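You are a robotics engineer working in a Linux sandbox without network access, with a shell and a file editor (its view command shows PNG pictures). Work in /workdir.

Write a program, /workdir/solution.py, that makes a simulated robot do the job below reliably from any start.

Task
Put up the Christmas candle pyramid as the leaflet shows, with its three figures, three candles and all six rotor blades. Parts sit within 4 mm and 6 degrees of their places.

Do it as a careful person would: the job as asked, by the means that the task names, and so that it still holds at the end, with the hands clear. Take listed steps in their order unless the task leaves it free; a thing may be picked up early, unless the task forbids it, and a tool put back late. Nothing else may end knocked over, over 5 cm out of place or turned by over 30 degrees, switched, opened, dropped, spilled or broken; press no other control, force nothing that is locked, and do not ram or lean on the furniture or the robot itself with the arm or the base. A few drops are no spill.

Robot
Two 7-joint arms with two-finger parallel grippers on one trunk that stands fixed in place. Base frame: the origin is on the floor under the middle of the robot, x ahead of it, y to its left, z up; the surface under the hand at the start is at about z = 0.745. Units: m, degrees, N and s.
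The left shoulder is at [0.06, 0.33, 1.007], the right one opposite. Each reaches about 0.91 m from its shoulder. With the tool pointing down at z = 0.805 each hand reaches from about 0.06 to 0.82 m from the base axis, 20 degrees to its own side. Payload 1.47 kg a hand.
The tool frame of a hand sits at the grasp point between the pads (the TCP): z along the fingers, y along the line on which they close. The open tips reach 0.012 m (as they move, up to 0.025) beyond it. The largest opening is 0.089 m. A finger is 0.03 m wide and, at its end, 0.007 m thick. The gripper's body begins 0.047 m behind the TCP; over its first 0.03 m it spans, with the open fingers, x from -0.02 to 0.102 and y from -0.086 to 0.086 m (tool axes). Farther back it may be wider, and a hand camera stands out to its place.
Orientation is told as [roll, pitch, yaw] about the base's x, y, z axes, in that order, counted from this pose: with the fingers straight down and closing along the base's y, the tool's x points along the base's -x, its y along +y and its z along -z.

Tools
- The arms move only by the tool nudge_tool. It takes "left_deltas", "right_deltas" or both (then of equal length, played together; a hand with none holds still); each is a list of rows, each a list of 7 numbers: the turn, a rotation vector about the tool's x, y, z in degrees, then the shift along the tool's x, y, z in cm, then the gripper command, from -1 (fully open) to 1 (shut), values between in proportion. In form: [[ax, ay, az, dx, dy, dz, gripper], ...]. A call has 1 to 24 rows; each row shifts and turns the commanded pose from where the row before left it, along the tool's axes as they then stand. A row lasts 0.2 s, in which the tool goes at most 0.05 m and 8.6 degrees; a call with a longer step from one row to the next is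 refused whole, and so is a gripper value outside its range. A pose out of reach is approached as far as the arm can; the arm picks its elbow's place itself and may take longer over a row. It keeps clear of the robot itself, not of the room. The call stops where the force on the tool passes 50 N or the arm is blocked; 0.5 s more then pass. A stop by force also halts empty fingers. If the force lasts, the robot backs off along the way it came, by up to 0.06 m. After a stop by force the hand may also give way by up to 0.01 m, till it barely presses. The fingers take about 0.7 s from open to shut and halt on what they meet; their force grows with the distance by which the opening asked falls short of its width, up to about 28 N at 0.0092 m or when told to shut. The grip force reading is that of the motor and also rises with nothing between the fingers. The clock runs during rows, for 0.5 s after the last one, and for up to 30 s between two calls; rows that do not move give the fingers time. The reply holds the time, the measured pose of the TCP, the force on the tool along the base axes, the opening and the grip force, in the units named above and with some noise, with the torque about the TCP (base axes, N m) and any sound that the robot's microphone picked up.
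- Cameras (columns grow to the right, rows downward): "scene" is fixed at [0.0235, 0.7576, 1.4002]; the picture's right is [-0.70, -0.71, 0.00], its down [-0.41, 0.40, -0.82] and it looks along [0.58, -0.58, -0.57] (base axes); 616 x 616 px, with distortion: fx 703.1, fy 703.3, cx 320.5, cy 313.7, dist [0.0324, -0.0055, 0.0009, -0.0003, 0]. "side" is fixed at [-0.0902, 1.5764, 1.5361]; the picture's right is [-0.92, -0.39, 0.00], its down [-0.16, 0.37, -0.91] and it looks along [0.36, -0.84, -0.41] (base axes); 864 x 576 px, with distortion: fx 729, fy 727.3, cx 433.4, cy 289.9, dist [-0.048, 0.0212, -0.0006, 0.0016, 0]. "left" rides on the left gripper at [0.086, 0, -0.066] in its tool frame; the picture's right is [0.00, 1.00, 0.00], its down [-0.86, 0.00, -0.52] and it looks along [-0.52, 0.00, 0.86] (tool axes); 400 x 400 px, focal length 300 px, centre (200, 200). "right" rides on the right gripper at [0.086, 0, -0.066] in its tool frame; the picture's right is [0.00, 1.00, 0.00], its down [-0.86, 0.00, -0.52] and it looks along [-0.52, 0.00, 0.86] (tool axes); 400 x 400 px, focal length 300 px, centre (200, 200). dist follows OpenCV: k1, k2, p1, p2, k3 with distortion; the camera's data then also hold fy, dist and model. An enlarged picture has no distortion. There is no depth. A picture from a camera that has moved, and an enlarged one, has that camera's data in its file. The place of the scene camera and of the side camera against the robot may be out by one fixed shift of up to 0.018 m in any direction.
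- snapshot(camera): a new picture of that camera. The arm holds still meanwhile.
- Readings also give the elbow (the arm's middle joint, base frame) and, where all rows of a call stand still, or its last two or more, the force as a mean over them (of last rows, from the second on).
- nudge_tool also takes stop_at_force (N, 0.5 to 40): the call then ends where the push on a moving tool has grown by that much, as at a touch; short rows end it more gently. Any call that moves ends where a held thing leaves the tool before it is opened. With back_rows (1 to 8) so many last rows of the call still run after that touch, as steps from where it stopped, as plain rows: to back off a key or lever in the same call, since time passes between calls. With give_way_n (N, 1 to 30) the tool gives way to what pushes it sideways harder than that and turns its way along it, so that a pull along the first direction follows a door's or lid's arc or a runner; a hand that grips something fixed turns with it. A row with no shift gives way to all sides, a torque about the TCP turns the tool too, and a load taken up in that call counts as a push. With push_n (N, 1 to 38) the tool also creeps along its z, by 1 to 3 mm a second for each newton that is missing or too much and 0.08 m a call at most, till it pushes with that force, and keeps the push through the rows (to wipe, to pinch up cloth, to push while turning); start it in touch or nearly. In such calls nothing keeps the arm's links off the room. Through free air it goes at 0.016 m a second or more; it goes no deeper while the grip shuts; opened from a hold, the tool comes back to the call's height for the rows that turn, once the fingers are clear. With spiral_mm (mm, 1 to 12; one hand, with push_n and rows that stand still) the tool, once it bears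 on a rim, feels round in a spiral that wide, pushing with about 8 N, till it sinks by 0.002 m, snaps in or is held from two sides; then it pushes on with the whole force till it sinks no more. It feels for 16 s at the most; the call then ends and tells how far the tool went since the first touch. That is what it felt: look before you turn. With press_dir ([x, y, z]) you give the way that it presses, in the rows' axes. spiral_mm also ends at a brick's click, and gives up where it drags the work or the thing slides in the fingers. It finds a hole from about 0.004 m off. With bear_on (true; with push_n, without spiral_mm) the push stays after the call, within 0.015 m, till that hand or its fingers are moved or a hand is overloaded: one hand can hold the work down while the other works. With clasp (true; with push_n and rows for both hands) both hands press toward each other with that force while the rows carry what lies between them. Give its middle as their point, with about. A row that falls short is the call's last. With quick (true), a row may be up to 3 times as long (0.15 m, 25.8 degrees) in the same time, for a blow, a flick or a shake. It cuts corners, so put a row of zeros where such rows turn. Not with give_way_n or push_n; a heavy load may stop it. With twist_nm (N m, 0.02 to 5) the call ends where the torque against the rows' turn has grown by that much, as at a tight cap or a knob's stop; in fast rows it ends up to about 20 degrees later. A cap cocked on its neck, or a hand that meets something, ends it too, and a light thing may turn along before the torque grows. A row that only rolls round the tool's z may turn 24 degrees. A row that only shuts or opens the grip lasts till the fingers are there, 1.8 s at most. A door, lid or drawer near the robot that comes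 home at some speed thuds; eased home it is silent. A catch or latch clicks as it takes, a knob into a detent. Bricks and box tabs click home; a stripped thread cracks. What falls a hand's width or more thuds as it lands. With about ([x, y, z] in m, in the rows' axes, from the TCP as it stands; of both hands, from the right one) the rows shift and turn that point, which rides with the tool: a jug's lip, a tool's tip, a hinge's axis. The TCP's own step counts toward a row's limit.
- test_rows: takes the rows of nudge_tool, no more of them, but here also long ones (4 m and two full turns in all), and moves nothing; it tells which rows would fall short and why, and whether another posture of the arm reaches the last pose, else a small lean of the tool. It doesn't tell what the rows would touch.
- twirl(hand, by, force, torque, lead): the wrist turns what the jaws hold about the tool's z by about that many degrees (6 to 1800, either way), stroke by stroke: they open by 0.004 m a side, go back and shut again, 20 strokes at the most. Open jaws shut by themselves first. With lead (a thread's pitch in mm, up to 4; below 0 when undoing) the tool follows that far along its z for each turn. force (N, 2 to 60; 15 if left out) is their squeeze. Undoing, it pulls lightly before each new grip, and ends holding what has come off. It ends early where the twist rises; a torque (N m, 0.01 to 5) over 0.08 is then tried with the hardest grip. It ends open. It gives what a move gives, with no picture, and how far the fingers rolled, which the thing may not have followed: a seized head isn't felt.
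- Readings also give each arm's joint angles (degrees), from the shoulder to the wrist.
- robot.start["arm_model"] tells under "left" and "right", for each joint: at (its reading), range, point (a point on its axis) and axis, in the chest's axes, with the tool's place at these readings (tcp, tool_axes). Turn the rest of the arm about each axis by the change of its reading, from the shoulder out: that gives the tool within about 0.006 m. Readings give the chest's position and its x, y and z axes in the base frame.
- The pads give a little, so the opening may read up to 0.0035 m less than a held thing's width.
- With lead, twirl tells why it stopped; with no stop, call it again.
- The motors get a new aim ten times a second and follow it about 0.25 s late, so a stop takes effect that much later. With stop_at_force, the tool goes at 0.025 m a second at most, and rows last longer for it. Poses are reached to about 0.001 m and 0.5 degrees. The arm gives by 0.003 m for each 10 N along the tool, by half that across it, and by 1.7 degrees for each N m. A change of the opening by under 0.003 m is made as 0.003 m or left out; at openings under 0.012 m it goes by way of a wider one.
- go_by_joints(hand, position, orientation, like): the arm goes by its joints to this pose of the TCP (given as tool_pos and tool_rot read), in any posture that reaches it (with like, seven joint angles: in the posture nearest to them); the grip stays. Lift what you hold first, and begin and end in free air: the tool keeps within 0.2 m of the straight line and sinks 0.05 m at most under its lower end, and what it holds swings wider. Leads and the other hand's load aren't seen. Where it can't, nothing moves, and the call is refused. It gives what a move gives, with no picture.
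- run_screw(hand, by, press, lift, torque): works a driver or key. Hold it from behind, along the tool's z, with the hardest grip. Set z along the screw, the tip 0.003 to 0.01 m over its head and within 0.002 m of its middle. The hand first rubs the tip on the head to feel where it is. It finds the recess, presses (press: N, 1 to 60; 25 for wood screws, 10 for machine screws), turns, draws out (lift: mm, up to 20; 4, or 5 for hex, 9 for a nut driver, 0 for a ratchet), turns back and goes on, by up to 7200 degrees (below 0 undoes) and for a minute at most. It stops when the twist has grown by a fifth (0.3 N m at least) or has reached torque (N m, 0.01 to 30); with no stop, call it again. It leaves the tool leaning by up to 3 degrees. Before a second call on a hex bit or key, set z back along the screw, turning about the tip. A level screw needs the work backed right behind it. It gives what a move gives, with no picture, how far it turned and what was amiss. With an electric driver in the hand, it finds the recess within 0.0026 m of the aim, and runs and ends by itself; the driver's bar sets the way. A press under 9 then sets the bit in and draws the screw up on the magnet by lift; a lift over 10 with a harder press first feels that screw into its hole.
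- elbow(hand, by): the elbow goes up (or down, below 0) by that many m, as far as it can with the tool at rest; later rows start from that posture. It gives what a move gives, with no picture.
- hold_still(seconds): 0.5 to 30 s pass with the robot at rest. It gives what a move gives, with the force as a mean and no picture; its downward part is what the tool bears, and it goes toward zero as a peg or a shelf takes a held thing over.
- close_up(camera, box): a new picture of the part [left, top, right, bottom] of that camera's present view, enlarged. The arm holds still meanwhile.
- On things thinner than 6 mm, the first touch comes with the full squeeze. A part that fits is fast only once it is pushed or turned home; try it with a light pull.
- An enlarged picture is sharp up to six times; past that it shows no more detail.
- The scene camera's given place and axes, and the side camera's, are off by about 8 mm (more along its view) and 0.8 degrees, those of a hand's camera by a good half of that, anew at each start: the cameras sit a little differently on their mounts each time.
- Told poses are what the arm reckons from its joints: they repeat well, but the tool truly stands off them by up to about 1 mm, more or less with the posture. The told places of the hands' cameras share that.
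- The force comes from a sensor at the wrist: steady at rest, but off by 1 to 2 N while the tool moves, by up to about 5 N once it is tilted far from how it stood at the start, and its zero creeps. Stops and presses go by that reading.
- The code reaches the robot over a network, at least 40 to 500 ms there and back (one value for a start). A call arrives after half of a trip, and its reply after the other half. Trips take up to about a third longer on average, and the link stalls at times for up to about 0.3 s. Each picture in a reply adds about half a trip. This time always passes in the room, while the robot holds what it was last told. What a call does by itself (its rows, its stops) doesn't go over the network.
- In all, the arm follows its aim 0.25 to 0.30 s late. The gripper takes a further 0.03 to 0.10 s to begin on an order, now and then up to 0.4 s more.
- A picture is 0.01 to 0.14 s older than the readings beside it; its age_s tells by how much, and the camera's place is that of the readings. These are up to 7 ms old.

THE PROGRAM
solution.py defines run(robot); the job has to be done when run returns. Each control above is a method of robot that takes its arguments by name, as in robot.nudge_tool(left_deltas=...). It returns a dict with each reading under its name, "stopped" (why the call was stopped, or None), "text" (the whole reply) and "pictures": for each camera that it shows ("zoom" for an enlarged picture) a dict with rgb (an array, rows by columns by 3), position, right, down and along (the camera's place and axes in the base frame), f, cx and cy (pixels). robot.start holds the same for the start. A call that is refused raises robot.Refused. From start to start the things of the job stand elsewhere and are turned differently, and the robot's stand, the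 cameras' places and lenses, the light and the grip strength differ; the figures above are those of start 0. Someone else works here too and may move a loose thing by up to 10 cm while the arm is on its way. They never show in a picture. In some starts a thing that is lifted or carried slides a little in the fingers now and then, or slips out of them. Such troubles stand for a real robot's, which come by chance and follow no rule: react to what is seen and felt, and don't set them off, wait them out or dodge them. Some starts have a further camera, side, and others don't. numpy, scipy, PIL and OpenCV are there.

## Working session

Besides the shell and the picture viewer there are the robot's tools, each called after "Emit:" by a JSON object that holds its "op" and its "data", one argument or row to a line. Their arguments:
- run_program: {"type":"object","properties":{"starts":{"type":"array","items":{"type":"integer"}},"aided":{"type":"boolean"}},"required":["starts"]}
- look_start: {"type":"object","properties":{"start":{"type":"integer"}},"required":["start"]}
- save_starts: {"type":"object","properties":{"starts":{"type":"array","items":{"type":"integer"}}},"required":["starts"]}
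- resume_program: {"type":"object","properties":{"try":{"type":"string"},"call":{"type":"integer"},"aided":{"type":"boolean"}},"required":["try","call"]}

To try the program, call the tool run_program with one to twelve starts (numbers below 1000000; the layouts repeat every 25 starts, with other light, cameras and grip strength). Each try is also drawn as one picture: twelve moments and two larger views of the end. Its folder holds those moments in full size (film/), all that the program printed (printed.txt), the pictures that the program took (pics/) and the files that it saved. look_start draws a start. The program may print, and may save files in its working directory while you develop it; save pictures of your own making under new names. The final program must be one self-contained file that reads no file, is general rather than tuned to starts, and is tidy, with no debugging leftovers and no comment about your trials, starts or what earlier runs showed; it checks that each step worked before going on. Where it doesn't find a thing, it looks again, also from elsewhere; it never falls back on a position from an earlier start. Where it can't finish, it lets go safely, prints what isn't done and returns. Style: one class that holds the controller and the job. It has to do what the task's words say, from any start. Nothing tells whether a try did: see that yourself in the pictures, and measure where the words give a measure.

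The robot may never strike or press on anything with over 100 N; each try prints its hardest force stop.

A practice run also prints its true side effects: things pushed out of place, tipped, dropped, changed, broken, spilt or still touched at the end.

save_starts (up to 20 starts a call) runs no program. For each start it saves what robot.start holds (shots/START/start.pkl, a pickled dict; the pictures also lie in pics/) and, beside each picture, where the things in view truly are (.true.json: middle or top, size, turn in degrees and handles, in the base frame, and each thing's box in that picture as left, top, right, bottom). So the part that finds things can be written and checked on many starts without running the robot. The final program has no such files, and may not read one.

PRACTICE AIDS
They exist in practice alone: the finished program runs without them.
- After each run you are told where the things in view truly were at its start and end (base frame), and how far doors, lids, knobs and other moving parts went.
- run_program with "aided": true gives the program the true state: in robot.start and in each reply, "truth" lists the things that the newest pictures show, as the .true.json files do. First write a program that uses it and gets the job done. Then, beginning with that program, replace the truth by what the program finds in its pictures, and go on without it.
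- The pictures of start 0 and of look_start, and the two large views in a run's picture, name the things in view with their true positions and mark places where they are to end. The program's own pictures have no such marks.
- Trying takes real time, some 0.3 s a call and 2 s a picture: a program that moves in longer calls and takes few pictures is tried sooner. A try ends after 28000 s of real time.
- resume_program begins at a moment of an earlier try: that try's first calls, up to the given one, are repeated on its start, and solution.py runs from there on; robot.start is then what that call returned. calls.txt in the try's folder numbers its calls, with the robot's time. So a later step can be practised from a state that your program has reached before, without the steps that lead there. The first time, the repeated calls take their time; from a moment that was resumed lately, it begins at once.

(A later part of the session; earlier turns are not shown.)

```bash
cd /workdir && sed -n 420,760p src/e_job.py
```

```text
        middle, across = points.mean(0), unit(base[:3, 1] * [1, 1, 0])
        changes = np.array(list(product((-0.035, 0, 0.035), (-0.045, -0.022, 0, 0.022, 0.045), (0, 0.03), pitches)))
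        poses = np.array([shift(*(middle + a * np.cross(across, UP) + b * across + c * UP))
                          @ screw(np.r_[0, 0, 0, np.radians(pitch) * across]) @ shift(*-middle) @ base
                          for a, b, c, pitch in changes])
        joints, strain = solve(self.arms[hand], poses)
        good = np.flatnonzero(np.isfinite(strain))
        good = good[self.room(hand, joints[good]) > 8 * MM] if len(good) else good
        if not len(good):
            raise Setback("there is no place to look from")
        mine = [(FINGER, pose) for pose in finger_poses(self.gap(hand))]
        mine += [(load.shape, load.in_hand) for load in [self.held[hand]] if load]
        others = [other for other in self.surroundings(*seen) if other[0].radius < 0.1]
        other_sight, worth = unit(self.camera(hand, unlike).pose[:3, 3] - middle), []
        for pose, change in zip(poses[good], changes[good]):
            camera = self.camera(hand, pose)
            sight = unit(camera.pose[:3, 3] - middle)
            shown = np.all(np.abs(project(camera, points) - [200, 175]) < [185, 160], 1)
            shown &= ~hidden(points, camera.pose[:3, 3], others + [(shape, pose @ place) for shape, place in mine])
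            worth.append(shown.mean() + min(angle_between(sight, other_sight), 18) / 30 + min(sight[2], 0.7)
                         - 4 * norm(change[:3]) - 0.004 * abs(change[3]))
        return poses[good[np.argmax(worth)]]

    def misfit(self, thing, pose):
        """How far above its seat, or above the table or tray under it, a pose would leave a thing."""
        if thing.parent:
            return pose[2, 3] - thing.seat[2, 3] - thing.parent.pose[2, 3] + self.misfit(thing.parent, thing.parent.pose)
        points = apply(pose, thing.shape.skin)
        foot = points[np.argmin(points[:, 2])]
        return foot[2] - self.floor(foot[None])[0]

    def locate(self, thing, views, spread, members=(), guesses=None):
        """Fits a thing, with these of its parts, to the views; tells the share of its edges that they confirm."""
        sights = [(view, member.shape, inverse(thing.pose) @ member.pose) for member in (thing, *members) for view in views]
        others = self.surroundings(*(self.family(thing) if guesses else [thing]))
        pose, support = max((fit(sights, guess, spread, others=others) for guess in guesses or [thing.pose]),
                            key=lambda result: result[1] - norm(twist(thing.pose, result[0])) / 50)
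        # Pictures are least sure of depth: a thing that seems to hover or sink a little is set on what bears it.
        off = self.misfit(thing, pose)
        if 0.8 * MM < abs(off) < 3.2 * MM and not (thing.kind == "blade" and tilt(pose) < 15):
            level = fit(sights, shift(0, 0, np.sign(off) * 0.5 * MM - off) @ pose, (2, 2, 0.02, *spread[3:]), others=others)
            pose, support = level if level[1] > 0.8 * support else (pose, support)
        if support > SEEN:
            self.relocate(thing, pose)
        return support

    def rotor_at_rest(self, hub):
        """How the hub should sit: with its shaft, it leans toward the side that has more blades."""
        weight = sum((child.seat[:3, 0] for child in self.children(hub)), np.zeros(3))
        weight /= max(norm(weight), 1)
        foot = (self.all_of("plinth")[0].pose @ hub.parent.parent.seat @ hub.parent.seat @ hub.seat)[:3, 3]
        return shift(*foot) @ turn("z", heading(hub.pose[:3, 0])) @ screw(np.r_[3 * MM * weight, 0.1 * np.cross(UP, weight)])

    def locate_holder(self, holder, views):
        """Finds what takes the parts in wide views; the turntable and the hub may have spun, and the hub tipped."""
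        members = [child for child in self.children(holder) if child.kind in (*FIGURES, "blade")]
        poses = [holder.pose] + ([self.rotor_at_rest(holder)] if holder.kind == "hub" else [])
        for reach in (60, 180) if holder.kind in ("turntable", "hub") else (0,):
            guesses = [spun(self.all_of("plinth")[0].pose[:3, 3], angle) @ pose
                       for pose, angle in product(poses, range(-reach, reach + 1, 20))]
            if self.locate(holder, views, PLAY[holder.kind], members, guesses) > SEEN:
                return True
        return False

    def check_grip(self, view):
        """Refines how the held part sits in the fingers; False if it seems to have slid."""
        load, view.load = self.held[view.side], []
        sights, pivot = [(view, load.shape, np.eye(4))], view.tool @ PADS
        pose, support = fit(sights, view.tool @ load.gripped, (0.5, 0.4, 0.5, 1.5, 1, 1.5), pivot)
        _, elsewhere = fit(sights, view.tool @ load.gripped, (5, 0.5, 5, 2, 12, 2), pivot)
        load.in_hand, view.load = inverse(view.tool) @ pose, [(load.shape, pose)]
        return support > max(SEEN, elsewhere - 0.1)

    def side_views(self, hand, points):
        """A view across this hand's fingers from the other hand's camera, set right by the fingers in it; or none."""
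        other, tool, target = HANDS[hand == "left"], self.tool(hand), points.mean(0)
        screens = hand_bodies(tool, self.gap(hand))
        small = [item for item in self.surroundings() if item[0].radius < 0.1]

        def drawback(pose):
            eye = self.camera(other, pose).pose[:3, 3]
            across = min(abs(unit(eye - target) @ tool[:3, 1]), 0.7)
            return hidden(points, eye, screens + small).mean() + 2 * norm(eye - target) - 2.5 * across

        self.set_jaws(other, 0.006)
        poses = [pose for distance, side in product((0.3, 0.38), (-35, 35))
                 for pose in self.viewpoints(other, target, distance, 25, side)]
        if not self.go_to(other, sorted(poses, key=drawback)):
            return []
        view = self.picture(other, np.vstack([points, apply(screens[0][1], FINGER_POINTS)]))
        self.park(other)
        view.hand, view.load = view.hand + screens, [(self.held[hand].shape, self.load_pose(hand))]
        error, support = fit([(view, *finger) for finger in screens[:2]], np.eye(4), (2, 2, 2, 0.1, 0.1, 0.1))
        view.pose = inverse(error) @ view.pose
        return [view] if support > 0.7 * SEEN else []

    def measure_grip(self, views):
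        """Finds anew how the held part sits in the fingers, from the hand's own view and any others that agree."""
        load, tool = self.held[views[0].side], views[0].tool
        for view in views:
            view.load = []
        sights, pivot = [(view, load.shape, np.eye(4)) for view in views], tool @ PADS
        guesses = [pivot @ turn("y", angle) @ inverse(PADS) @ load.gripped for angle in (0, -14, 14, -30, 30)]
        results = []
        for some, bonus in ((sights[:1], 0), (sights, 0.15))[:len(sights)]:
            pose, _ = max((fit(some, guess, (5, 0.5, 5, 2, 7, 2), pivot) for guess in guesses),
                          key=lambda result: result[1] - norm(twist(guesses[0], result[0])) / 4)
            pose, _ = fit(some, pose, (1.5, 0.5, 1.5, 2, 3, 2), pivot)
            results.append((pose, fit(sights[:1], pose, (0.5, 0.4, 0.5, 1, 1, 1), pivot)[1] + bonus))
        pose, support = max(results, key=lambda result: result[1])
        if support > SEEN:
            load.gripped = load.in_hand = inverse(tool) @ pose
        for view in views:
            view.load = [(load.shape, tool @ load.in_hand)]

    # ------------------------------------------------------------ planning

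    def hand_costs(self, hand, thing, tools, width, rise):
        """The cost of having the hand at each tool pose, and of its way in and up; infinite where it can't be."""
        obstacles, arm = self.obstacles(thing), self.arms[hand]
        joints, costs = solve(arm, tools)
        gaps = clearance(link_balls(arm, joints), obstacles) - 8 * MM
        for poses, far in ((tools, False), (tools @ shift(0, 0, -0.02), False), (tools @ BACK_OFF, True),
                           (shift(0, 0, rise / 2) @ tools, False), (shift(0, 0, rise) @ tools, True)):
            live = np.isfinite(costs) & (gaps > MM)
            if live.any():
                gaps[live] = np.minimum(gaps[live], clearance(carried(poses[live], whole_hand(width + 2 * SLACK)),
                                                              obstacles, 12 * MM))
                if far:
                    costs[live] = np.maximum(costs[live], solve(arm, poses[live], joints[live])[1])
        return costs + squeeze(gaps)

    def chart(self, thing, pose, rise):
        """The tool poses for a thing at a pose, by grip and spin, with a first guess of their cost for each hand."""
        grips, obstacles = GRIPS[thing.kind], self.obstacles(thing)
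        tools = levelled(thing.kind, pose) @ spins(thing.kind) @ np.array([grip.pose for grip in grips])[:, None]
        sketches = {width: hand_sketch(width + 2 * SLACK) for width in {grip.width for grip in grips}}
        sketches = np.array([sketches[grip.width] for grip in grips])
        gaps = np.where(tools[..., 2, 2] < -0.2, 1.0, 0.0)
        for part in np.split(sketches, [12], 1):
            live = np.nonzero(gaps > MM)
            gaps[live] = np.minimum(gaps[live], clearance(carried(tools[live], part[live[0]]), obstacles, 12 * MM))
        costs, live = np.array([squeeze(gaps)] * 2), gaps > MM
        if live.any():
            _, some, index = np.unique(np.round(tools[live][:, :3, :2].reshape(-1, 6), 2), True, True, axis=0)
            for hand, mine in zip(HANDS, costs):
                mine[live] += solve(self.arms[hand], tools[live][some])[1][index.ravel()] + 0.15 * self.parked[hand]
        # After failures, chance leads to other ways of doing it.
        whims = 0.5 * min(thing.failures, 3) * (self.luck.random((2, 1, len(tools[0]))) + self.luck.random((len(grips), 1)))
        return Record(pose=pose, rise=rise, tools=tools, costs=costs + whims + 0.15, whims=whims,
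                      checked=np.zeros((2, len(grips)), bool))

    def seat_costs(self, kind):
        """The holder, its open places and their cost: far ones go first, and the rotor stays in balance."""
        holder, seats = self.free_seats(kind)
        places = np.array([(holder.pose @ seat)[:3, 3] for seat in seats])
        if kind == "blade":
            weight = sum(child.seat[:3, 0] for child in self.children(holder))
            return holder, seats, np.array([0.6 * norm(weight + seat[:3, 0]) for seat in seats])
        return holder, seats, (kind in FIGURES) * 15 * (norm(places[:, :2]).max() - norm(places[:, :2]))

    def stopovers(self, thing, attitude):
        """Free places between and on the trays where a thing can be laid down in this attitude."""
        trays, others = self.all_of("frame tray", "blade tray"), self.obstacles(thing)
        first, second = (apply(holder.pose, np.linspace([-0.1, 0, 0], [0.1, 0, 0], 9)) for holder in trays)
        spots = np.vstack([first + share * (second - first) for share in np.linspace(-0.15, 1.15, 33)])
        spots[:, 2] = self.floor(spots)
        disc = np.array([polar((thing.shape.radius + 5 * MM) * np.sqrt(i / 150), 137.5 * i) for i in range(151)])
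        spots = spots[clearance(np.array([dots(spot + disc + 3 * MM * UP) for spot in spots]), others, table=False) > 2 * MM]
        room = clearance(dots(spots + 0.05 * UP)[:, None], self.obstacles(thing, *trays), 0.15, table=False)
        chosen = []
        for spot in spots[np.argsort(-room)]:
            if len(chosen) < 4 and all(norm(spot - other) > 0.1 for other in chosen):
                chosen.append(spot)
        resting = shift(*-attitude[:3, :3] @ thing.shape.middle - attitude[:3, 3]) @ attitude
        resting[2, 3] -= lowest(thing.shape, resting) + TABLE
        return [shift(*spot) @ turn("z", angle) @ resting for spot, angle in product(chosen, range(0, 360, 45))]

    def examine(self, thing, chart, side, grip):
        """Replaces the first guess of a chart's costs, for one hand and one grip, by the real ones."""
        hand, live = HANDS[side], np.isfinite(chart.costs[side, grip])
        costs = self.hand_costs(hand, thing, chart.tools[grip, live], GRIPS[thing.kind][grip].width, chart.rise)
        chart.costs[side, grip, live] = costs + chart.whims[side, grip, live] + 0.15 * self.parked[hand]
        chart.checked[side, grip] = True

    def cheapest_way(self, thing, start, stops=(), limit=np.inf):
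        """The best grip from the start to an open seat, or to a stop from which another grip gets there; or None."""
        holder, seats, extras = self.seat_costs(thing.kind)
        ends = [self.chart(thing, holder.pose @ seat, SEATS[thing.kind].free + 0.02) for seat in seats]
        grips, charts, first_stop = GRIPS[thing.kind], [start, *ends, *stops], len(ends) + 1
        own = np.array([grip.cost for grip in grips])
        exact = np.where([grip.exact for grip in grips], own, np.inf)
        best = np.array([chart.costs.min(-1) for chart in charts])
        for _ in range(500):
            finishes = best[1:first_stop] + extras[:, None, None] + exact
            onward = best[first_stop:] + finishes.min(0)
            totals = best[0] + np.vstack([best[:1] + np.inf, finishes,
                                          best[first_stop:] + own + onward.min((1, 2), keepdims=True) + 1.5])
            if totals.min() >= limit:
                break
            target, side, grip = np.unravel_index(np.argmin(totals), totals.shape)
            needs = [(0, side, grip), (target, side, grip)]
            if target >= first_stop:
                second = np.unravel_index(np.argmin(onward[target - first_stop]), best[0].shape)
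                needs += [(target, *second), (1 + np.argmin(finishes[:, second[0], second[1]]), *second)]
            unchecked = next((need for need in needs if not charts[need[0]].checked[need[1:]]), None)
            if unchecked is None:
                tool = start.tools[grip, np.argmin(start.costs[side, grip])]
                return Record(cost=totals.min(), hand=HANDS[side], thing=thing, width=grips[grip].width,
                              grip=inverse(thing.pose) @ tool, stop=charts[target].pose if target >= first_stop else None)
            self.examine(thing, charts[unchecked[0]], *unchecked[1:])
            best[unchecked] = charts[unchecked[0]].costs[unchecked[1:]].min()
        return None

    def plan(self, thing):
        """How to take a thing so that it gets to its place, by way of a stop-over if need be; or None."""
        start = self.chart(thing, thing.pose, LIFT)
        plan = self.cheapest_way(thing, start)
        if (not plan or plan.cost > 7 + 5 * thing.moves) and np.isfinite(start.costs).any():
            poses = self.stopovers(thing, LYING.get(thing.kind, np.eye(4)))
            plan = self.cheapest_way(thing, start, [self.chart(thing, pose, LIFT) for pose in poses]) or plan
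        return plan

    def best_spin(self, hub, blade):
        """The turn of the rotor that brings an open slot best within reach for a blade."""
        rest, start = hub.pose, self.chart(blade, blade.pose, LIFT)
        best, least = 0, np.inf
        for angle in sorted(range(-150, 181, 30), key=abs):
            effort = 1.2 * bool(angle) + abs(angle) / 100
            self.relocate(hub, spun(rest[:3, 3], angle) @ rest)
            plan = least > effort + 2 and self.cheapest_way(blade, start, limit=least - effort)
            if plan:
                best, least = angle, plan.cost + effort
        self.relocate(hub, rest)
        return best

    def plan_spin(self, hub, angle):
        """How to take the hub by its knob so that the hand can turn it by this angle; or None."""
        rest, change, grips = hub.pose, spun(hub.pose[:3, 3], angle), GRIPS["hub"]
        chart, plans = self.chart(hub, rest, 0), []
        for hand, guesses in zip(HANDS, chart.costs + np.array([grip.cost for grip in grips])[:, None]):
            order = np.argsort(guesses, None)[:min(300, np.isfinite(guesses).sum())]
            if not len(order):
                continue
            tools, arm = chart.tools.reshape(-1, 4, 4)[order], self.arms[hand]
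            costs = guesses.ravel()[order] + self.hand_costs(hand, hub, tools, grips[0].width, 0)
            costs += solve(arm, change @ tools, solve(arm, tools)[0])[1]
            self.relocate(hub, change @ rest)
            costs += self.hand_costs(hand, hub, change @ tools, grips[0].width, 0)
            self.relocate(hub, rest)
            plans += [Record(cost=cost, hand=hand, thing=hub, width=grips[0].width, grip=inverse(rest) @ tool)
                      for cost, tool in zip(costs, tools) if np.isfinite(cost)]
        return min(plans, key=lambda plan: plan.cost, default=None)

    def best_hold(self, hand, poses, extras, rise):
        """The tool pose for the handiest of these poses of the held part, or None."""
        load, tool = self.held[hand], self.tool(hand)
        tools = np.array([pose @ spins(load.kind) @ inverse(load.in_hand) for pose in poses])
        costs = self.hand_costs(hand, load, tools.reshape(-1, 4, 4), load.width, rise).reshape(len(poses), -1)
        costs += np.array(extras)[:, None] + 0.1 * np.array([norm(twist(tool, row)) for row in tools])
        best = np.unravel_index(np.argmin(costs), costs.shape)
        return tools[best] if np.isfinite(costs[best]) else None

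    def is_covered(self, thing):
        """Whether another loose thing lies on it."""
        points = apply(thing.pose, thinned(thing.shape.skin, 3 * MM))
        loose = [other for other in self.obstacles(thing) if other.kind in SEATS and not other.parent]
        return clearance(dots(np.vstack([points + rise * MM * UP for rise in (5, 12, 20)])), loose, table=False) < -0.5 * MM

    # ------------------------------------------------------------ taking and placing

    def inspect(self, plan):
        """Finds a thing's exact pose from two views on the way to the planned grip; False if it is not there."""
        hand, thing, before = plan.hand, plan.thing, plan.thing.pose
        base, points = before @ plan.grip @ BACK_OFF, apply(before, thinned(thing.shape.skin, thing.shape.radius / 3))
        self.clear_for(hand)
        self.set_jaws(hand, plan.width + 2 * SLACK)
        self.move(hand, self.outlook(hand, shift(0, 0, 0.03) @ base, points, [thing], base, (0, -20, 20)))
        views = [self.picture(hand)]
        if self.locate(thing, views, (2.5, 2.5, 2, 4, 4, 4)) < SEEN:
            return False
        self.move(hand, self.outlook(hand, base, points, [thing], self.tool(hand)))
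        views.append(self.picture(hand, apply(thing.pose, thing.shape.skin)))
        return self.locate(thing, views, (2, 2, 2, 3, 3, 3)) > SEEN and norm((thing.pose - before)[:3, 3]) < 0.03

    def grasp(self, plan):
        """Closes the fingers on a thing as planned."""
        hand, thing = plan.hand, plan.thing
        goal = thing.pose @ plan.grip
        if clearance(carried(goal, whole_hand(plan.width + 2 * SLACK)), self.obstacles(thing)) < -0.5 * MM:
            raise Setback(f"the {thing.kind} lies otherwise than it seemed")
        self.move(hand, goal @ shift(0, 0, -0.035))
        if self.glide(hand, goal @ shift(0, 0, -0.01), 5 * MM, touch=5):
            self.glide(hand, goal, 2 * MM, touch=4)
        if norm((self.tool(hand) - goal)[:3, 3]) > 2.5 * MM:
            self.glide(hand, goal @ BACK_OFF)
            raise Setback(f"the fingers met something on their way to the {thing.kind}")
        self.set_jaws(hand, 0)
        if not -4.5 * MM < self.gap(hand) - plan.width < 2.5 * MM:
            self.let_go(hand, max(plan.width, self.gap(hand)))
            raise Setback(f"the fingers did not close on the {thing.kind}")

    def let_go(self, hand, width):
        self.set_jaws(hand, width + 2 * SLACK)
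        self.glide(hand, self.aim[hand] @ BACK_OFF, 5 * MM, touch=5)

    def spin(self, plan, angle):
        """Turns the rotor by the hub's knob."""
        hand, hub = plan.hand, plan.thing
        if not self.inspect(plan):
            raise Setback("the hub can't be made out")
        self.grasp(plan)
        start, in_hand = self.aim[hand], inverse(self.tool(hand)) @ hub.pose
        for part in np.linspace(0, angle, 1 + abs(angle) // 15)[1:]:
            if not self.glide(hand, spun(hub.pose[:3, 3], part) @ start, touch=8):
                break
        self.relocate(hub, self.tool(hand) @ in_hand)
        self.let_go(hand, plan.width)

    def press_home(self, plan):
        """Pushes a gripped thing that is stuck part way down into its place."""
        hand, thing, place = plan.hand, plan.thing, self.seat_under(plan.thing)
        thing.presses += 1
        self.slide(hand, -(place.off[2, 3] + 4 * MM) * thing.pose[:3, 2], MM, touch=8)
        self.let_go(hand, plan.width)
        self.verify(hand, thing, place.holder, place.seat)

    def take(self, plan):
        """Looks closely at a thing, grips it and lifts it."""
        hand, thing = plan.hand, plan.thing
        if not self.inspect(plan):
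            self.lose(thing)
            raise Setback(f"the {thing.kind} is not where it was")
        if self.note_if_seated(thing):
            return
        self.grasp(plan)
        if self.seat_under(thing) and (thing.presses < 2 or thing.kind == "blade"):
            self.press_home(plan)
            return
        thing.gripped = inverse(self.tool(hand)) @ thing.pose
        thing.gripped[1, 3] -= apply(thing.gripped @ plan.grip, PADS[:3, 3])[1]
```

```bash
cd /workdir && sed -n 760,1050p src/e_job.py
```

```text
        thing.gripped[1, 3] -= apply(thing.gripped @ plan.grip, PADS[:3, 3])[1]
        thing.in_hand, thing.width, thing.stop, thing.origin = thing.gripped, plan.width, plan.stop, thing.pose
        thing.tries, self.held[hand] = 0, thing
        if not self.slide(hand, LIFT * UP, 3 * MM, touch=15):
            self.release(hand)
            raise Setback(f"the {thing.kind} is caught")

    def release(self, hand):
        load = self.held[hand]
        load.pose, self.held[hand] = self.load_pose(hand), None
        self.let_go(hand, load.width)

    def resting_places(self, load, attitude):
        """Sets of poses in which to leave a held part, from the best to the last resort."""
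        yield [load.origin if load.stop is None else load.stop]
        for rise, way in product((0, 0.012, 0.025), (LYING.get(load.kind, np.eye(4)), attitude)):
            yield [shift(0, 0, rise) @ pose for pose in self.stopovers(load, way)]

    def put_down(self, hand):
        """Sets the held part on its stop-over, or else where it came from or on any free place."""
        load = self.held[hand]
        for poses in filter(None, self.resting_places(load, self.load_pose(hand))):
            choice = self.best_hold(hand, poses, np.zeros(len(poses)), LIFT)
            if choice is not None and self.reach(hand, shift(0, 0, LIFT) @ choice):
                break
        else:
            raise Setback(f"there is no place for the {load.kind}")
        if self.slide(hand, (0.008 - LIFT) * UP, 4 * MM, touch=4):
            self.slide(hand, -0.011 * UP, MM, touch=3)
        self.release(hand)
        load.moves += 1

    def insert(self, hand, goal):
        """Feels the held part into its seat, where goal is its pose; False if it found no way in."""
        load, axis, across = self.held[hand], goal[:3, 2], self.tool(hand)[:3, 1]
        depth, spacing = SEATS[load.kind].depth, (0.8 if load.kind == "blade" else 2.0) * MM
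        # The camera is less sure along its line of sight than across it, so most tries lie that way.
        ways = spacing * np.array([unit(np.cross(across, axis)), unit(across - (across @ axis) * axis)])
        spots = sorted(product(range(-4, 5), range(-2, 3)), key=lambda spot: spot[0] ** 2 + 3 * spot[1] ** 2)

        def offset():
            return (self.load_pose(hand) - goal)[:3, 3]

        rim = depth
        for spot in spots[:5 + 6 * load.tries]:
            self.slide(hand, (rim + 2.5 * MM - offset() @ axis) * axis, 2 * MM, touch=4)
            miss = offset() - (offset() @ axis) * axis - spot @ ways
            if norm(miss) > 0.3 * MM:
                self.slide(hand, -0.85 * miss)
            self.slide(hand, -(offset() @ axis + 5 * MM) * axis, MM, touch=3.5)
            if offset() @ axis < rim - depth / 2:
                self.slide(hand, -(max(offset() @ axis, 0) + 5 * MM) * axis, MM, touch=7)
                return True
            rim = np.clip(offset() @ axis, rim, depth + 2 * MM)
        self.slide(hand, (SEATS[load.kind].free + 0.015 - offset() @ axis) * axis, 3 * MM)
        return False

    def choose_seat(self, hand):
        """The pose on its holder for the held part; None if the grip allows none."""
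        load = self.held[hand]
        holder, seats, extras = self.seat_costs(load.kind)
        tool = self.best_hold(hand, [holder.pose @ seat for seat in seats], extras, SEATS[load.kind].free + 0.02)
        return None if tool is None else inverse(holder.pose) @ tool @ load.in_hand

    def place(self, hand, seat):
        """Brings the held part to its place, looking on the way, sets it in and checks it."""
        load = self.held[hand]
        holder, free = self.all_of(SEATS[load.kind].holder)[0], SEATS[load.kind].free
        pegs = self.all_of("pillar") if load.kind == "yoke" else []

        def hover(height):
            return holder.pose @ seat @ shift(0, 0, free + height) @ inverse(load.in_hand)

        def mouth(radius):
            ring = around(66, 10, 3) if pegs else around(radius, free / MM, 8)
            return (holder.pose @ seat @ np.array(ring))[:, :3, 3]

        def outline():
            return apply(self.load_pose(hand), thinned(load.shape.skin, load.shape.radius / 4))

        self.move(hand, self.outlook(hand, hover(0.035), mouth(8), [holder, *pegs], hover(0.01), (0, -25, 25)))
        views = [self.picture(hand)]
        if not self.locate_holder(holder, views):
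            self.find_plinth()
            if load.tries and holder.parent:
                self.check_assembly()
            raise Setback(f"the {holder.kind} is not where it was")
        grip_view = self.picture(hand, outline(), 30)
        if not self.check_grip(grip_view) or load.tries:
            views += self.side_views(hand, np.vstack([outline(), mouth(12)]))
            self.measure_grip([grip_view, *views[1:]])
        seat = self.choose_seat(hand)
        if seat is None:
            raise Setback(f"the {load.kind} can't be set in with this grip")
        self.move(hand, self.outlook(hand, hover(0.012), mouth(8), [holder, *pegs], self.tool(hand)))
        views.append(self.picture(hand, mouth(30)))
        if self.locate(holder, views, PLAY[holder.kind], pegs) < SEEN:
            raise Setback(f"the {holder.kind} can't be made out")
        self.move(hand, hover(0.007))
        views.append(self.picture(hand, np.vstack([mouth(15), outline()])))
        self.check_grip(views[-1])
        self.locate(holder, views, np.multiply(PLAY[holder.kind], 0.5), pegs)
        self.glide(hand, hover(0.004), 2 * MM, touch=4)
        if not self.insert(hand, holder.pose @ seat):
            raise Setback(f"the {load.kind} did not go in")
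        self.release(hand)
        self.verify(hand, load, holder, seat)

    def verify(self, hand, thing, holder, seat):
        """Checks that a thing has stayed in its place."""
        thing.pose = holder.pose @ seat
        shown = [thing, holder] if thing.kind == "blade" else [thing]
        view = self.picture(hand, np.vstack([apply(part.pose, part.shape.skin) for part in shown]))
        if thing.kind == "blade":
            thing.parent, thing.seat, thing.pose = holder, seat, thing.pose @ DROOP
            if not (self.locate_holder(holder, [view]) and self.is_home(thing, [view])):
                self.check_rotor()
        elif not self.is_home(thing, [view]):
            self.look_again(thing)

    def is_home(self, thing, views):
        """Whether the views show a thing that was set in its place all the way in."""
        pose, support = fit([(view, thing.shape, np.eye(4)) for view in views], thing.pose, (0.7, 0.7, 2.5, 3, 3, 3),
                            thing.pose, self.surroundings(thing))
        before, thing.pose, thing.parent = (thing.pose, thing.parent), pose, None
        if support > SEEN and self.note_if_seated(thing):
            return True
        thing.pose, thing.parent = before
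        return False

    def look_again(self, thing):
        """Measures a thing anew from two sides."""
        middle = apply(thing.pose, thing.shape.middle)
        views = self.survey([(middle, 0.16 + thing.shape.radius, 20, side) for side in (35, -35)])
        if thing.parent and thing.parent.kind in ("turntable", "hub"):
            self.locate_holder(thing.parent, views)
        if self.locate(thing, views, (2.5, 2.5, 2.5, 5, 5, 5)) < SEEN:
            self.lose(thing)
            raise Setback(f"the {thing.kind} is not where it should be")
        if not self.children(thing):
            thing.parent = None
            self.note_if_seated(thing)

    # ------------------------------------------------------------ the job

    def get_ready(self):
        """Raises the hands and checks their cameras."""
        for hand in HANDS:
            self.slide(hand, max(0, 1.08 - self.tool(hand)[2, 3]) * UP, 0.04)
        for hand, outward in (("right", -1), ("left", 1)):
            self.clear_for(hand)
            results = []
            for side in (10, 25, -5, 40):
                if not results or results[-1][1] < 0.68:
                    self.go_to(hand, [shift(0.58, outward * 0.2, 1.05) @ leaning(-outward * side, 48)])
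                    results.append(self.calibrate(hand))
            self.mount_error[hand] = max(results, key=lambda result: result[1])[0]

    def deliver(self, hand):
        """Sets the held part in if it is due and the grip allows it, else puts it down."""
        load = self.busy_with = self.held[hand]
        seat = self.choose_seat(hand) if load.stop is None and load.tries < 4 and load.kind in self.due() else None
        try:
            if seat is None:
                self.put_down(hand)
            else:
                self.place(hand, seat)
        finally:
            load.tries += 1

    def line_up(self, blade):
        """Turns the rotor if that makes a blade easier to set in; tells whether it did."""
        hub = self.all_of("hub")[0]
        angle = int(np.clip(self.best_spin(hub, blade), -90, 90)) if blade.spins < 4 else 0
        plan = angle and self.plan_spin(hub, angle)
        if plan:
            blade.spins += 1
            self.spin(plan, angle)
        return bool(plan)

    def fetch(self, loose):
        """Takes one of the parts that are due: awkward ones first, while there is a choice of places."""
        loose.sort(key=lambda thing: (self.is_covered(thing), thing.failures // 2, -round(tilt(thing.pose) / 20)))
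        for thing in loose:
            self.busy_with = thing
            if thing.kind == "blade" and not self.seat_under(thing) and self.line_up(thing):
                return
            plan = self.plan(thing)
            if plan:
                self.take(plan)
                return
        self.look_again(self.busy_with)
        raise Setback(f"no grip suits the {self.busy_with.kind}")

    def check_rotor(self):
        """Looks over the rotor, and closely at any blade that seems amiss."""
        hub = self.all_of("hub")[0]
        views = self.survey([(hub.pose[:3, 3], 0.33, 20, side) for side in (35, -35)])
        if not self.locate_holder(hub, views):
            self.look_again(hub)
        for blade in self.children(hub):
            if not self.is_home(blade, views):
                self.look_again(blade)

    def check_assembly(self):
        """Looks over all that has been put up, and closely at any part that should show but doesn't."""
        plinth = self.all_of("plinth")[0]
        views = self.survey([(plinth.pose[:3, 3] + 0.05 * UP, 0.36, 35, side) for side in (40, -40)])
        self.locate(plinth, views, PLAY["plinth"])
        for holder in self.all_of("turntable"):
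            if holder.parent:
                self.locate_holder(holder, views)
        for part in self.family(plinth)[1:]:
            others = self.surroundings(part)
            edges = sum(len(visible_edges(view, part.shape, part.pose, others, 200)[0]) for view in views)
            if part.kind == "hub":
                self.check_rotor()
            elif part.kind != "blade" and edges > 120 and fit([(view, part.shape, np.eye(4)) for view in views], part.pose,
                                                              (1.5, 1.5, 1.5, 2, 2, 2), others=others)[1] < 0.7 * SEEN:
                self.look_again(part)

    def advance(self):
        """Takes the next step of the job."""
        holding, self.busy_with = [hand for hand in HANDS if self.held[hand]], None
        loose = [thing for thing in self.all_of(*self.due()) if not thing.parent]
        can_go_on = loose and not self.clues and not set(self.missing()) & set(FIXTURES)
        if holding:
            self.deliver(holding[0])
        elif self.missing() and not (can_go_on and self.vain_searches >= 2):
            self.search()
        elif loose:
            self.fetch(loose)
        else:
            self.check_assembly()
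            self.finished = not self.due()

    def recover(self):
        """After a setback: counts it against the thing in hand, and lifts the hands out of tight spots."""
        if self.busy_with:
            self.busy_with.failures += 1
        for hand in HANDS:
            if self.room(hand, self.joints(hand)[None])[0] < 5 * MM:
                self.slide(hand, 0.02 * UP, 4 * MM, touch=5)

    def build(self):
        setbacks = 0
        for _ in range(250):
            if self.finished or setbacks >= 40 or self.vain_searches >= 5:
                break
            try:
                self.advance()
            except (Setback, self.robot.Refused) as setback:
                print(f"Setback: {setback}.")
                setbacks += 1
                with suppress(Setback):
                    self.recover()

    def leave(self):
        """Lets go of whatever is still held, and takes the hands clear."""
        for hand in HANDS:
            with suppress(Setback):
                if self.held[hand]:
                    self.put_down(hand)
            with suppress(Setback):
                if self.held[hand]:
                    self.slide(hand, (TABLE - self.tool(hand)[2, 3]) * UP, 4 * MM, touch=3)
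                    self.release(hand)
        for hand in HANDS:
            with suppress(Setback):
                self.park(hand)

    def run(self):
        try:
            with suppress(Setback):
                self.get_ready()
            self.build()
        finally:
            self.leave()
            undone = [f"{self.to_do(kind)} x {kind}" for kinds in ORDER for kind in kinds if self.to_do(kind)]
            print("Not done: " + ", ".join(undone) if undone else "The pyramid is up.")


def run(robot):
    PyramidBuilder(robot).run()
```

```bash
cd /workdir && cat src/a_geo.py src/b_parts.py
```

```text
"""Puts up the candle pyramid in the leaflet's order, guided by the two hand cameras."""
from contextlib import suppress
from itertools import product
from types import SimpleNamespace as Record

import cv2
import numpy as np
from scipy.spatial.transform import Rotation

MM = 1e-3
UP = np.array([0.0, 0.0, 1.0])
TABLE = 0.745
HANDS = ("left", "right")


# ---------------------------------------------------------------- poses (4 x 4 matrices)

def shift(x=0.0, y=0.0, z=0.0):
    pose = np.eye(4)
    pose[:3, 3] = x, y, z
    return pose


def turn(axis, degrees):
    pose = np.eye(4)
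    pose[:3, :3] = Rotation.from_rotvec(np.radians(degrees) * np.eye(3)["xyz".index(axis)]).as_matrix()
    return pose


def screw(step):
    """The pose made of a shift (first three numbers) and a rotation vector (last three)."""
    pose = shift(*step[:3])
    pose[:3, :3] = Rotation.from_rotvec(step[3:]).as_matrix()
    return pose


def spun(point, degrees):
    """A turn about the upright through a point."""
    return shift(*point) @ turn("z", degrees) @ shift(*-point)


def inverse(pose):
    return np.linalg.inv(pose)


def apply(pose, points):
    return points @ np.swapaxes(pose[..., :3, :3], -1, -2) + (
        pose[:3, 3] if pose.ndim == 2 else pose[..., None, :3, 3])


def norm(vectors):
    return np.linalg.norm(vectors, axis=-1)


def unit(vectors):
    return vectors / np.maximum(norm(vectors), 1e-12)[..., None]


def angle_between(a, b):
    return np.degrees(np.arccos(np.clip(np.sum(unit(a) * unit(b), -1), -1, 1)))


def heading(vector):
    return np.degrees(np.arctan2(vector[..., 1], vector[..., 0]))


def polar(radius, degrees):
    return radius * np.array([np.cos(np.radians(degrees)), np.sin(np.radians(degrees)), 0.0])


# ---------------------------------------------------------------- solids (given in mm)

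def distance_field(outline):
    """Signed distance to a plane polygon, as a function of two coordinate arrays."""
    cell = max(0.06 * MM, float(np.ptp(outline, axis=0).max()) / 700)
    low = outline.min(0) - 12 * MM
    size = np.ceil((outline.max(0) + 12 * MM - low) / cell).astype(int)
    inside = np.zeros(size[::-1], np.uint8)
    cv2.fillPoly(inside, [np.round((outline - low) / cell * 16).astype(np.int32)], 1, shift=4)
    field = np.float16(cell * (cv2.distanceTransform(1 - inside, cv2.DIST_L2, 5)
                               - np.maximum(cv2.distanceTransform(inside, cv2.DIST_L2, 5) - 1, 0)))

    def distance(a, b):
        i, j = (a - low[0]) / cell, (b - low[1]) / cell
        near_i, near_j = np.clip(i, 0, size[0] - 1), np.clip(j, 0, size[1] - 1)
        return (field[(near_j + 0.5).astype(int), (near_i + 0.5).astype(int)]
                + cell * np.maximum(np.abs(i - near_i), np.abs(j - near_j)))
    return distance


def along(a, b, spacing):
    count = max(1, int(round(norm(b - a) / spacing)))
    return a + (b - a) * ((np.arange(count) + 0.5) / count)[:, None]


def edge_rows(points, tangent, face_a, face_b):
    """Edge samples: place, direction and the two faces' normals (zero for a sharp edge)."""
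    rows = np.stack(np.broadcast_arrays(points, tangent, face_a, face_b), -2).reshape(-1, 4, 3).copy()
    rows[angle_between(rows[:, 2], rows[:, 3]) > 32, 2:] = 0
    return rows


def lathe(profile, colour, pose=np.eye(4), spacing=MM):
    """A turned solid; its profile of (radius, height) runs from the axis round the outside back to it."""
    profile = np.array(profile, float) * MM
    field = distance_field(np.vstack([profile, profile[::-1] * [-1, 1]]))
    ways = unit(np.diff(profile, axis=0))
    normals = ways[:, ::-1] * [1, -1]

    def sweep(flat, angles):
        flat = np.reshape(flat, (-1, 1, 2))
        return np.stack(np.broadcast_arrays(flat[..., 0] * np.cos(angles), flat[..., 0] * np.sin(angles),
                                            flat[..., 1]), -1)

    def ring(radius, gap):
        return np.linspace(0, 2 * np.pi, max(8, int(2 * np.pi * radius / gap)), endpoint=False)

    edges, skin, meridians = [], [], np.radians(np.arange(0, 360, 6.0))
    for i, (a, b) in enumerate(zip(profile, profile[1:])):
        if i:
            angles = ring(a[0], spacing)
            edges.append(edge_rows(sweep(a, angles), sweep([1, 0], angles + np.pi / 2),
                                   sweep(normals[i - 1], angles), sweep(normals[i], angles)))
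        if abs(normals[i, 0]) > 0.1:
            edges.append(edge_rows(sweep(along(a, b, spacing), meridians), sweep(ways[i], meridians),
                                   sweep(normals[i], meridians - np.radians(3)),
                                   sweep(normals[i], meridians + np.radians(3))))
        skin += [sweep(p, ring(p[0], 2 * spacing))[0] for p in np.vstack([a, along(a, b, 2 * spacing)])]
    return solid(edges, skin, lambda p: field(np.hypot(p[..., 0], p[..., 1]), p[..., 2]), colour, pose)


def prism(outline, low, high, colour, pose=np.eye(4), spacing=MM):
    """A counter-clockwise outline, drawn out along z."""
    field = distance_field(np.array(outline, float) * MM)
    corners = np.pad(np.array(outline, float) * MM, ((0, 0), (0, 1)))
    low, high = low * MM, high * MM
    ways = unit(np.roll(corners, -1, 0) - corners)
    normals = np.cross(ways, UP)
    edges, skin = [], []
    for i, (a, b) in enumerate(zip(corners, np.roll(corners, -1, 0))):
        for z, face in ((low, -UP), (high, UP)):
            edges.append(edge_rows(along(a, b, spacing) + z * UP, ways[i], normals[i], face))
        edges.append(edge_rows(along(a + low * UP, a + high * UP, spacing), UP, normals[i - 1], normals[i]))
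        skin += [np.vstack([a, along(a, b, 2 * spacing)]) + z * UP
                 for z in np.linspace(low, high, 2 + int((high - low) / (2.5 * spacing)))]
    x, y = np.meshgrid(*[np.arange(a, b, 2 * spacing) for a, b in zip(corners.min(0)[:2], corners.max(0))])
    x, y = x[field(x, y) < 0], y[field(x, y) < 0]
    skin += [np.stack([x, y, np.full_like(x, z)], -1) for z in (low, high)]

    def distance(p):
        flat, tall = field(p[..., 0], p[..., 1]), np.maximum(low - p[..., 2], p[..., 2] - high)
        return np.hypot(np.maximum(flat, 0), np.maximum(tall, 0)) + np.minimum(np.maximum(flat, tall), 0)
    return solid(edges, skin, distance, colour, pose)


def solid(edges, skin, distance, colour, pose):
    edges, back = np.vstack(edges) @ pose[:3, :3].T, inverse(pose)
    edges[:, 0] += pose[:3, 3]
    return Record(edges=edges, skin=apply(pose, np.vstack(skin)), colour=colour,
                  distance=lambda p: distance(apply(back, p)))


def rounded(corners, radii):
    """An outline with its corners rounded off."""
    corners, outline = np.array(corners, float), []
    for a, b, c, radius in zip(np.roll(corners, 1, 0), corners, np.roll(corners, -1, 0), radii):
        back, on = unit(a - b), unit(c - b)
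        half = np.radians(angle_between(back, on)) / 2
        middle = b + unit(back + on) * radius / np.sin(half)
        first = heading(b + back * radius / np.tan(half) - middle)
        outline += [middle + polar(radius, first + step)[:2]
                    for step in np.linspace(0, 180 - 2 * np.degrees(half), 6)] if radius else [b]
    return outline


def box(x0, x1, y0, y1):
    return [(x0, y0), (x1, y0), (x1, y1), (x0, y1)]


def body(solids, holes=()):
    """Solids joined into one rigid body, less its holes."""
    def distance(p):
        depth = np.min([s.distance(p) for s in solids], 0)
        return np.max([depth] + [-h.distance(p) for h in holes], 0)

    edges = np.vstack([s.edges for s in (*solids, *holes)])
    skin = np.vstack([s.skin for s in solids])
    colours = np.concatenate([[s.colour] * len(s.skin) for s in solids])
    bare = np.abs(distance(skin)) < 0.3 * MM
    middle = (skin.min(0) + skin.max(0)) / 2
    return Record(edges=edges[np.abs(distance(edges[:, 0])) < 0.3 * MM], skin=skin[bare], colours=colours[bare],
                  distance=distance, middle=middle, half=skin.max(0) - middle, radius=norm(skin - middle).max())


def thinned(points, cell):
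    return points[np.unique(np.round(points / cell), axis=0, return_index=True)[1]]


# ---------------------------------------------------------------- pictures

def project(view, points):
    local = apply(inverse(view.pose), points)
    return view.f * local[..., :2] / np.maximum(local[..., 2:], 1e-3) + view.centre


def sample(image, pixels):
    """Interpolated image values at an array of (column, row)."""
    flat = pixels.reshape(-1, 2).astype(np.float32)
    grid = np.resize(flat, (-(-len(flat) // 1024), 1024, 2))
    values = cv2.remap(image, grid, None, cv2.INTER_LINEAR, borderMode=cv2.BORDER_REPLICATE)
    return values.reshape(-1, *image.shape[2:])[:len(flat)].reshape(pixels.shape[:-1] + image.shape[2:])


def framed(view, pixels, margin=2):
    return np.all((pixels > margin) & (pixels < np.array(view.rgb.shape[1::-1]) - 1 - margin), -1)


def hidden(points, eye, bodies):
    """Which points the (shape, pose) bodies hide from the eye."""
    covered = np.zeros(len(points), bool)
    for shape, pose in bodies:
        start, end = apply(inverse(pose), points), apply(inverse(pose), eye)
        way = unit(end - start)
        nearest = np.sum((shape.middle - start) * way, 1)
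        chord = np.sqrt(np.maximum(shape.radius ** 2 - norm(start + nearest[:, None] * way - shape.middle) ** 2, 0))
        gone, last = np.maximum(nearest - chord, 0.8 * MM), np.minimum(nearest + chord, norm(end - start))
        live = np.flatnonzero(~covered & (gone < last))
        while len(live):
            depth = shape.distance(start[live] + gone[live, None] * way[live])
            covered[live] = depth < -0.1 * MM
            gone[live] += np.maximum(depth, 0.8 * MM)
            live = live[~covered[live] & (gone[live] < last[live])]
    return covered


def visible_edges(view, shape, pose, others, most):
    """Points and directions of the edges of a body that the view should show."""
    eye = view.pose[:3, 3]
    sight = apply(inverse(pose), eye) - shape.edges[:, 0]
    edges = shape.edges[np.sum(shape.edges[:, 2] * sight, 1) * np.sum(shape.edges[:, 3] * sight, 1) <= 0]
    points, ways = apply(pose, edges[:, 0]), edges[:, 1] @ pose[:3, :3].T
    # Edges that run away from the camera are foreshortened, and thinned out to match.
    luck = np.random.default_rng(0).random(len(points))
    keep = np.flatnonzero(framed(view, project(view, points))
                          & (luck < 1.2 * norm(np.cross(ways, unit(eye - points)))))
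    keep = keep[np.linspace(0, len(keep) - 1, min(len(keep), most)).astype(int)]
    keep = keep[~hidden(points[keep], eye, [(shape, pose), *view.hand, *view.load, *others])]
    return points[keep], ways[keep]


def edge_strength(view, pixels, normals, reach):
    """How clearly an edge runs through each pixel offset along each normal (0 to 1)."""
    offsets = np.arange(-reach - 1, reach + 1.01, 0.5)
    lines = pixels[:, None] + offsets[:, None] * normals[:, None]
    aside = (normals[:, ::-1] * [1.5, -1.5])[:, None]
    left, middle, right = (sample(view.tone, lines + k * aside) for k in (-1, 0, 1))
    across = norm((left + middle + right)[:, 4:] - (left + middle + right)[:, :-4]) / 3
    strength = np.maximum(across - norm(left - right)[:, 2:-2], 0)
    around = cv2.dilate(across, np.ones((1, 5), np.uint8))
    clear = strength ** 2 / (strength ** 2 + 0.05 ** 2)
    return clear * (across / np.maximum(around, 1e-6)) ** 12 * framed(view, lines[:, 2:-2], 0)


def fit(sights, pose, spread, frame=None, others=(), search=True):
    """Moves a rigid group until its edges lie on those in the pictures.

    sights lists (view, shape, the shape's pose in the group). spread tells how far the group may be
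    off, along and about the axes of frame (mm, degrees). Returns the pose and the share of its edges
    that the pictures confirm.
    """
    if frame is None and sights:
        frame = shift(*apply(pose @ sights[0][2], sights[0][1].middle))
    scale = np.r_[np.multiply(spread[:3], MM), np.radians(spread[3:])]
    start, total, support, count = pose, np.zeros(6), 0.0, 0
    for stage, widths in enumerate(((2.5, 1.8, 1.3), (1.8, 1.3, 1.0, 0.8), (1.0, 0.8, 0.8))):
        slopes, tables = [], []
        for view, shape, offset in sights:
            points, ways = visible_edges(view, shape, pose @ offset, others, 500)
            if len(points):
                pixels = project(view, points)
                normals = unit(project(view, points + 1e-4 * ways) - pixels)[:, ::-1] * [1, -1]
                moved = [apply(frame @ screw(step) @ inverse(frame), points) for step in np.diag(scale) / 100]
                slopes.append(np.stack([np.sum((project(view, p) - pixels) * normals, 1) for p in moved], 1) * 100)
                tables.append((view, pixels, normals))
        count = sum(map(len, slopes))
        if count < 25:
            return start, 0.0
        slope = np.vstack(slopes)
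        reach = int(np.clip(2 * np.percentile(norm(slope), 80), 6, 90)) if search and not stage else 6
        table = np.vstack([edge_strength(*entry, reach) for entry in tables])
        offsets = np.arange(-reach, reach + 0.01, 0.5)
        step = best_guess(table, slope, reach) if search and not stage else np.zeros(6)
        for width in np.repeat(widths, 2):
            pull = table * np.exp(-0.5 * ((offsets - (slope @ step)[:, None]) / width) ** 2)
            mass = pull.sum(1)
            weighted = slope.T * (mass / (mass + 0.5) / (12 * width ** 2))
            step = np.linalg.solve(weighted @ slope + np.eye(6),
                                   weighted @ (pull @ offsets / np.maximum(mass, 1e-9)) - total)
        total += step
        pose = frame @ screw(step * scale) @ inverse(frame) @ pose
        support = (table * (np.abs(offsets - (slope @ step)[:, None]) < 1.1)).max(1).mean()
    return pose, support * min(1.0, count / 80)


def best_guess(table, slope, reach):
    """A random search, coarse to fine, for the step that puts most edges on strong ones."""
    luck = np.random.default_rng(0)
    some = np.linspace(0, len(table) - 1, min(len(table), 220)).astype(int)
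    table, slope = table[some], slope[some]
    best, scatter = np.zeros((1, 6)), 1.0
    axes, gains = np.linalg.svd(slope / np.sqrt(len(slope)), full_matrices=False)[:0:-1]
    for width in np.geomspace(max(reach / 9, 1.5), 1.2, 5):
        size = 2 * int(width * 1.5) + 1
        smooth = cv2.GaussianBlur(cv2.dilate(table, np.ones((1, size), np.uint8)), (0, 0), width * 1.4, sigmaY=0.01)
        smooth = np.pad(smooth, ((0, 0), (1, 1)))
        noise = luck.normal(size=(4000, 6)) * (scatter if len(best) == 1 else np.minimum(0.6, 1.2 * width / (gains + 1e-9)))
        steps = np.vstack([best, best[luck.integers(len(best), size=len(noise))] + noise @ axes])
        columns = np.clip(2 * (steps @ slope.T + reach) + 1.5, 0, smooth.shape[1] - 1).astype(int)
        score = smooth[np.arange(len(smooth)), columns].mean(1) - 0.006 * np.sum(steps ** 2, 1)
        best = steps[np.argsort(-score)[:25]]
    return best[0]


# ---------------------------------------------------------------- the kit (mm; z is up as each part ends)

def turned(outline, colour, pose=np.eye(4), spacing=MM):
    """A turned solid from the (radius, height) corners of its outside."""
    return lathe([(0, outline[0][1]), *outline, (0, outline[-1][1])], colour, pose, spacing)


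def around(radius, height, count, first=0):
    return [turn("z", first + 360 * i / count) @ shift(radius * MM, 0, height * MM) for i in range(count)]


def tray(racks):
    rims = [(-135, -131, -130, 130), (131, 135, -130, 130), (-135, 135, -130, -126), (-135, 135, 126, 130)]
    return body([prism(box(-134, 134, -129, 129), 0, 6, "blue", spacing=3 * MM),
                 *[prism(box(*rim), 5, 9.5, "pale", spacing=2 * MM) for rim in rims],
                 *[prism(box(*rack[:4]), 5, rack[4], "pale", spacing=2 * MM) for rack in racks]])


FIGURE_FOOT = turned([(2.2, 0), (3, 0.8), (3, 8), (9, 8.01), (9, 11)], "pale")
SHAPES = {
    "plinth": body(
        [turned([(94.9, 0), (94.9, 16)], "dark", spacing=2 * MM),
         turned([(11, 15), (11, 18), (4, 18.01), (4, 25.8), (2.8, 27)], "brass", spacing=0.6 * MM),
         *[turned([(15, 15), (15, 18), (9.6, 18.01), (9.6, 31), (8.4, 31), (7.3, 29.8), (7.3, 18)], "brass", place,
                  0.6 * MM) for place in around(77, 0, 3)]],
        [turned([(4.2, 4), (4.2, 15.1), (5.1, 16), (5.11, 17)], "", place, 0.6 * MM) for place in around(66, 0, 3, 60)]),
    "turntable": body(
        [turned([(48, 0), (48, 11), (11, 11.01), (11, 34), (6.4, 34), (5.2, 32.8), (5.2, 14)], "pale")],
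        [turned([(3.25, 2), (3.25, 10.2), (4.1, 11), (4.11, 12)], "", place, 0.5 * MM) for place in around(32, 0, 3)]),
    "fir": body([FIGURE_FOOT, turned([(3.6, 10), (3.6, 16.1), (13.45, 16.11), (7, 28.8), (12, 28.81), (7, 41.5),
                                      (9.15, 41.51), (0.8, 60)], "green")]),
    "snowman": body([FIGURE_FOOT,
                     turned([(6, 10.8), (10, 13), (11.95, 16.3), (11.95, 25.8), (10.4, 28.8), (6.5, 31.3), (6.5, 34),
                             (9, 36.4), (9, 43), (7.3, 45.8), (5, 47)], "white"),
                     turned([(6.8, 31.2), (8.4, 32.5), (6.8, 33.9)], "red"),
                     turned([(9.45, 46.7), (9.45, 48.2), (5.9, 48.21), (6.45, 58)], "black")]),
    "candle": body([turned([(6.2, 0), (7, 0.8), (7, 51.8), (4, 54.8)], "red"), turned([(0.7, 54), (0.7, 60.5)], "white")]),
    "pillar": body([turned([(3.1, 0), (4, 0.9), (4, 10), (7, 10.01), (7, 23), (5, 25.8), (7, 29.5), (5.4, 33.5), (6.6, 51),
                            (7, 72), (5.4, 94), (7, 98), (5, 101.7), (7, 104.5), (7, 117), (4, 117.01), (4, 126.1),
                            (3.1, 127)], "pale")]),
    "shaft": body([turned([(4, 0), (5, 1), (5, 111.5), (4.3, 112.2)], "dark"),
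                   turned([(2.5, 111), (2.5, 122.2), (1.3, 123.4)], "steel", spacing=0.5 * MM)]),
    "yoke": body([turned([(15, 0), (15, 8)], "dark"), *[turned([(11, 0), (11, 8)], "dark", end) for end in around(66, 0, 3)],
                  *[prism(box(9, 61, -7.8, 7.8), 0, 8, "dark", arm) for arm in around(0, 0, 3)]],
                 [turned([(radius - 0.9, -1), (radius, 0), (radius, 8), (radius - 0.9, 9)], "", place, 0.6 * MM)
                  for radius, place in [(5.9, np.eye(4))] + [(4.5, end) for end in around(66, 0, 3)]]),
    "hub": body([turned([(28, 0), (28, 14), (6, 14.01), (4.9, 26), (7.9, 30), (7.9, 37), (2, 47)], "red")],
                [prism(box(-4.2, 4.2, -2.75, 2.75), -14, 0, "", slot, 0.5 * MM) for slot in around(18, 14, 6)]),
    "blade": body([prism(rounded([(24, -10.1), (96, -23.1), (96, 23.1), (24, 10.1)], [3, 12.2, 12.2, 3]), -1.05, 1.05,
                         "pale", shift(0, 0, 5.2 * MM) @ turn("x", 32)),
                   prism(box(-4.5, 29.5, -4.4, 4.4), 0, 10.3, "pale", spacing=0.5 * MM),
                   prism(box(-3.95, 3.95, -2.4, 2.4), -11, 0.5, "pale", spacing=0.5 * MM)]),
    "frame tray": tray([(85, 115.5, -116, 116, 18)]),
    "blade tray": tray([(-117.6, -89.7, -120, 120, 15.5), (-49.6, 114.4, 96.2, 121.8, 20), (-49.6, 114.4, -26.3, -1.3, 20)]),
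    "leaflet": body([prism(box(0, 2, -210.5, 210.5), 0, 313, "white", shift(0, 0, 3 * MM) @ turn("y", 29.5), 3 * MM)]),
}
```

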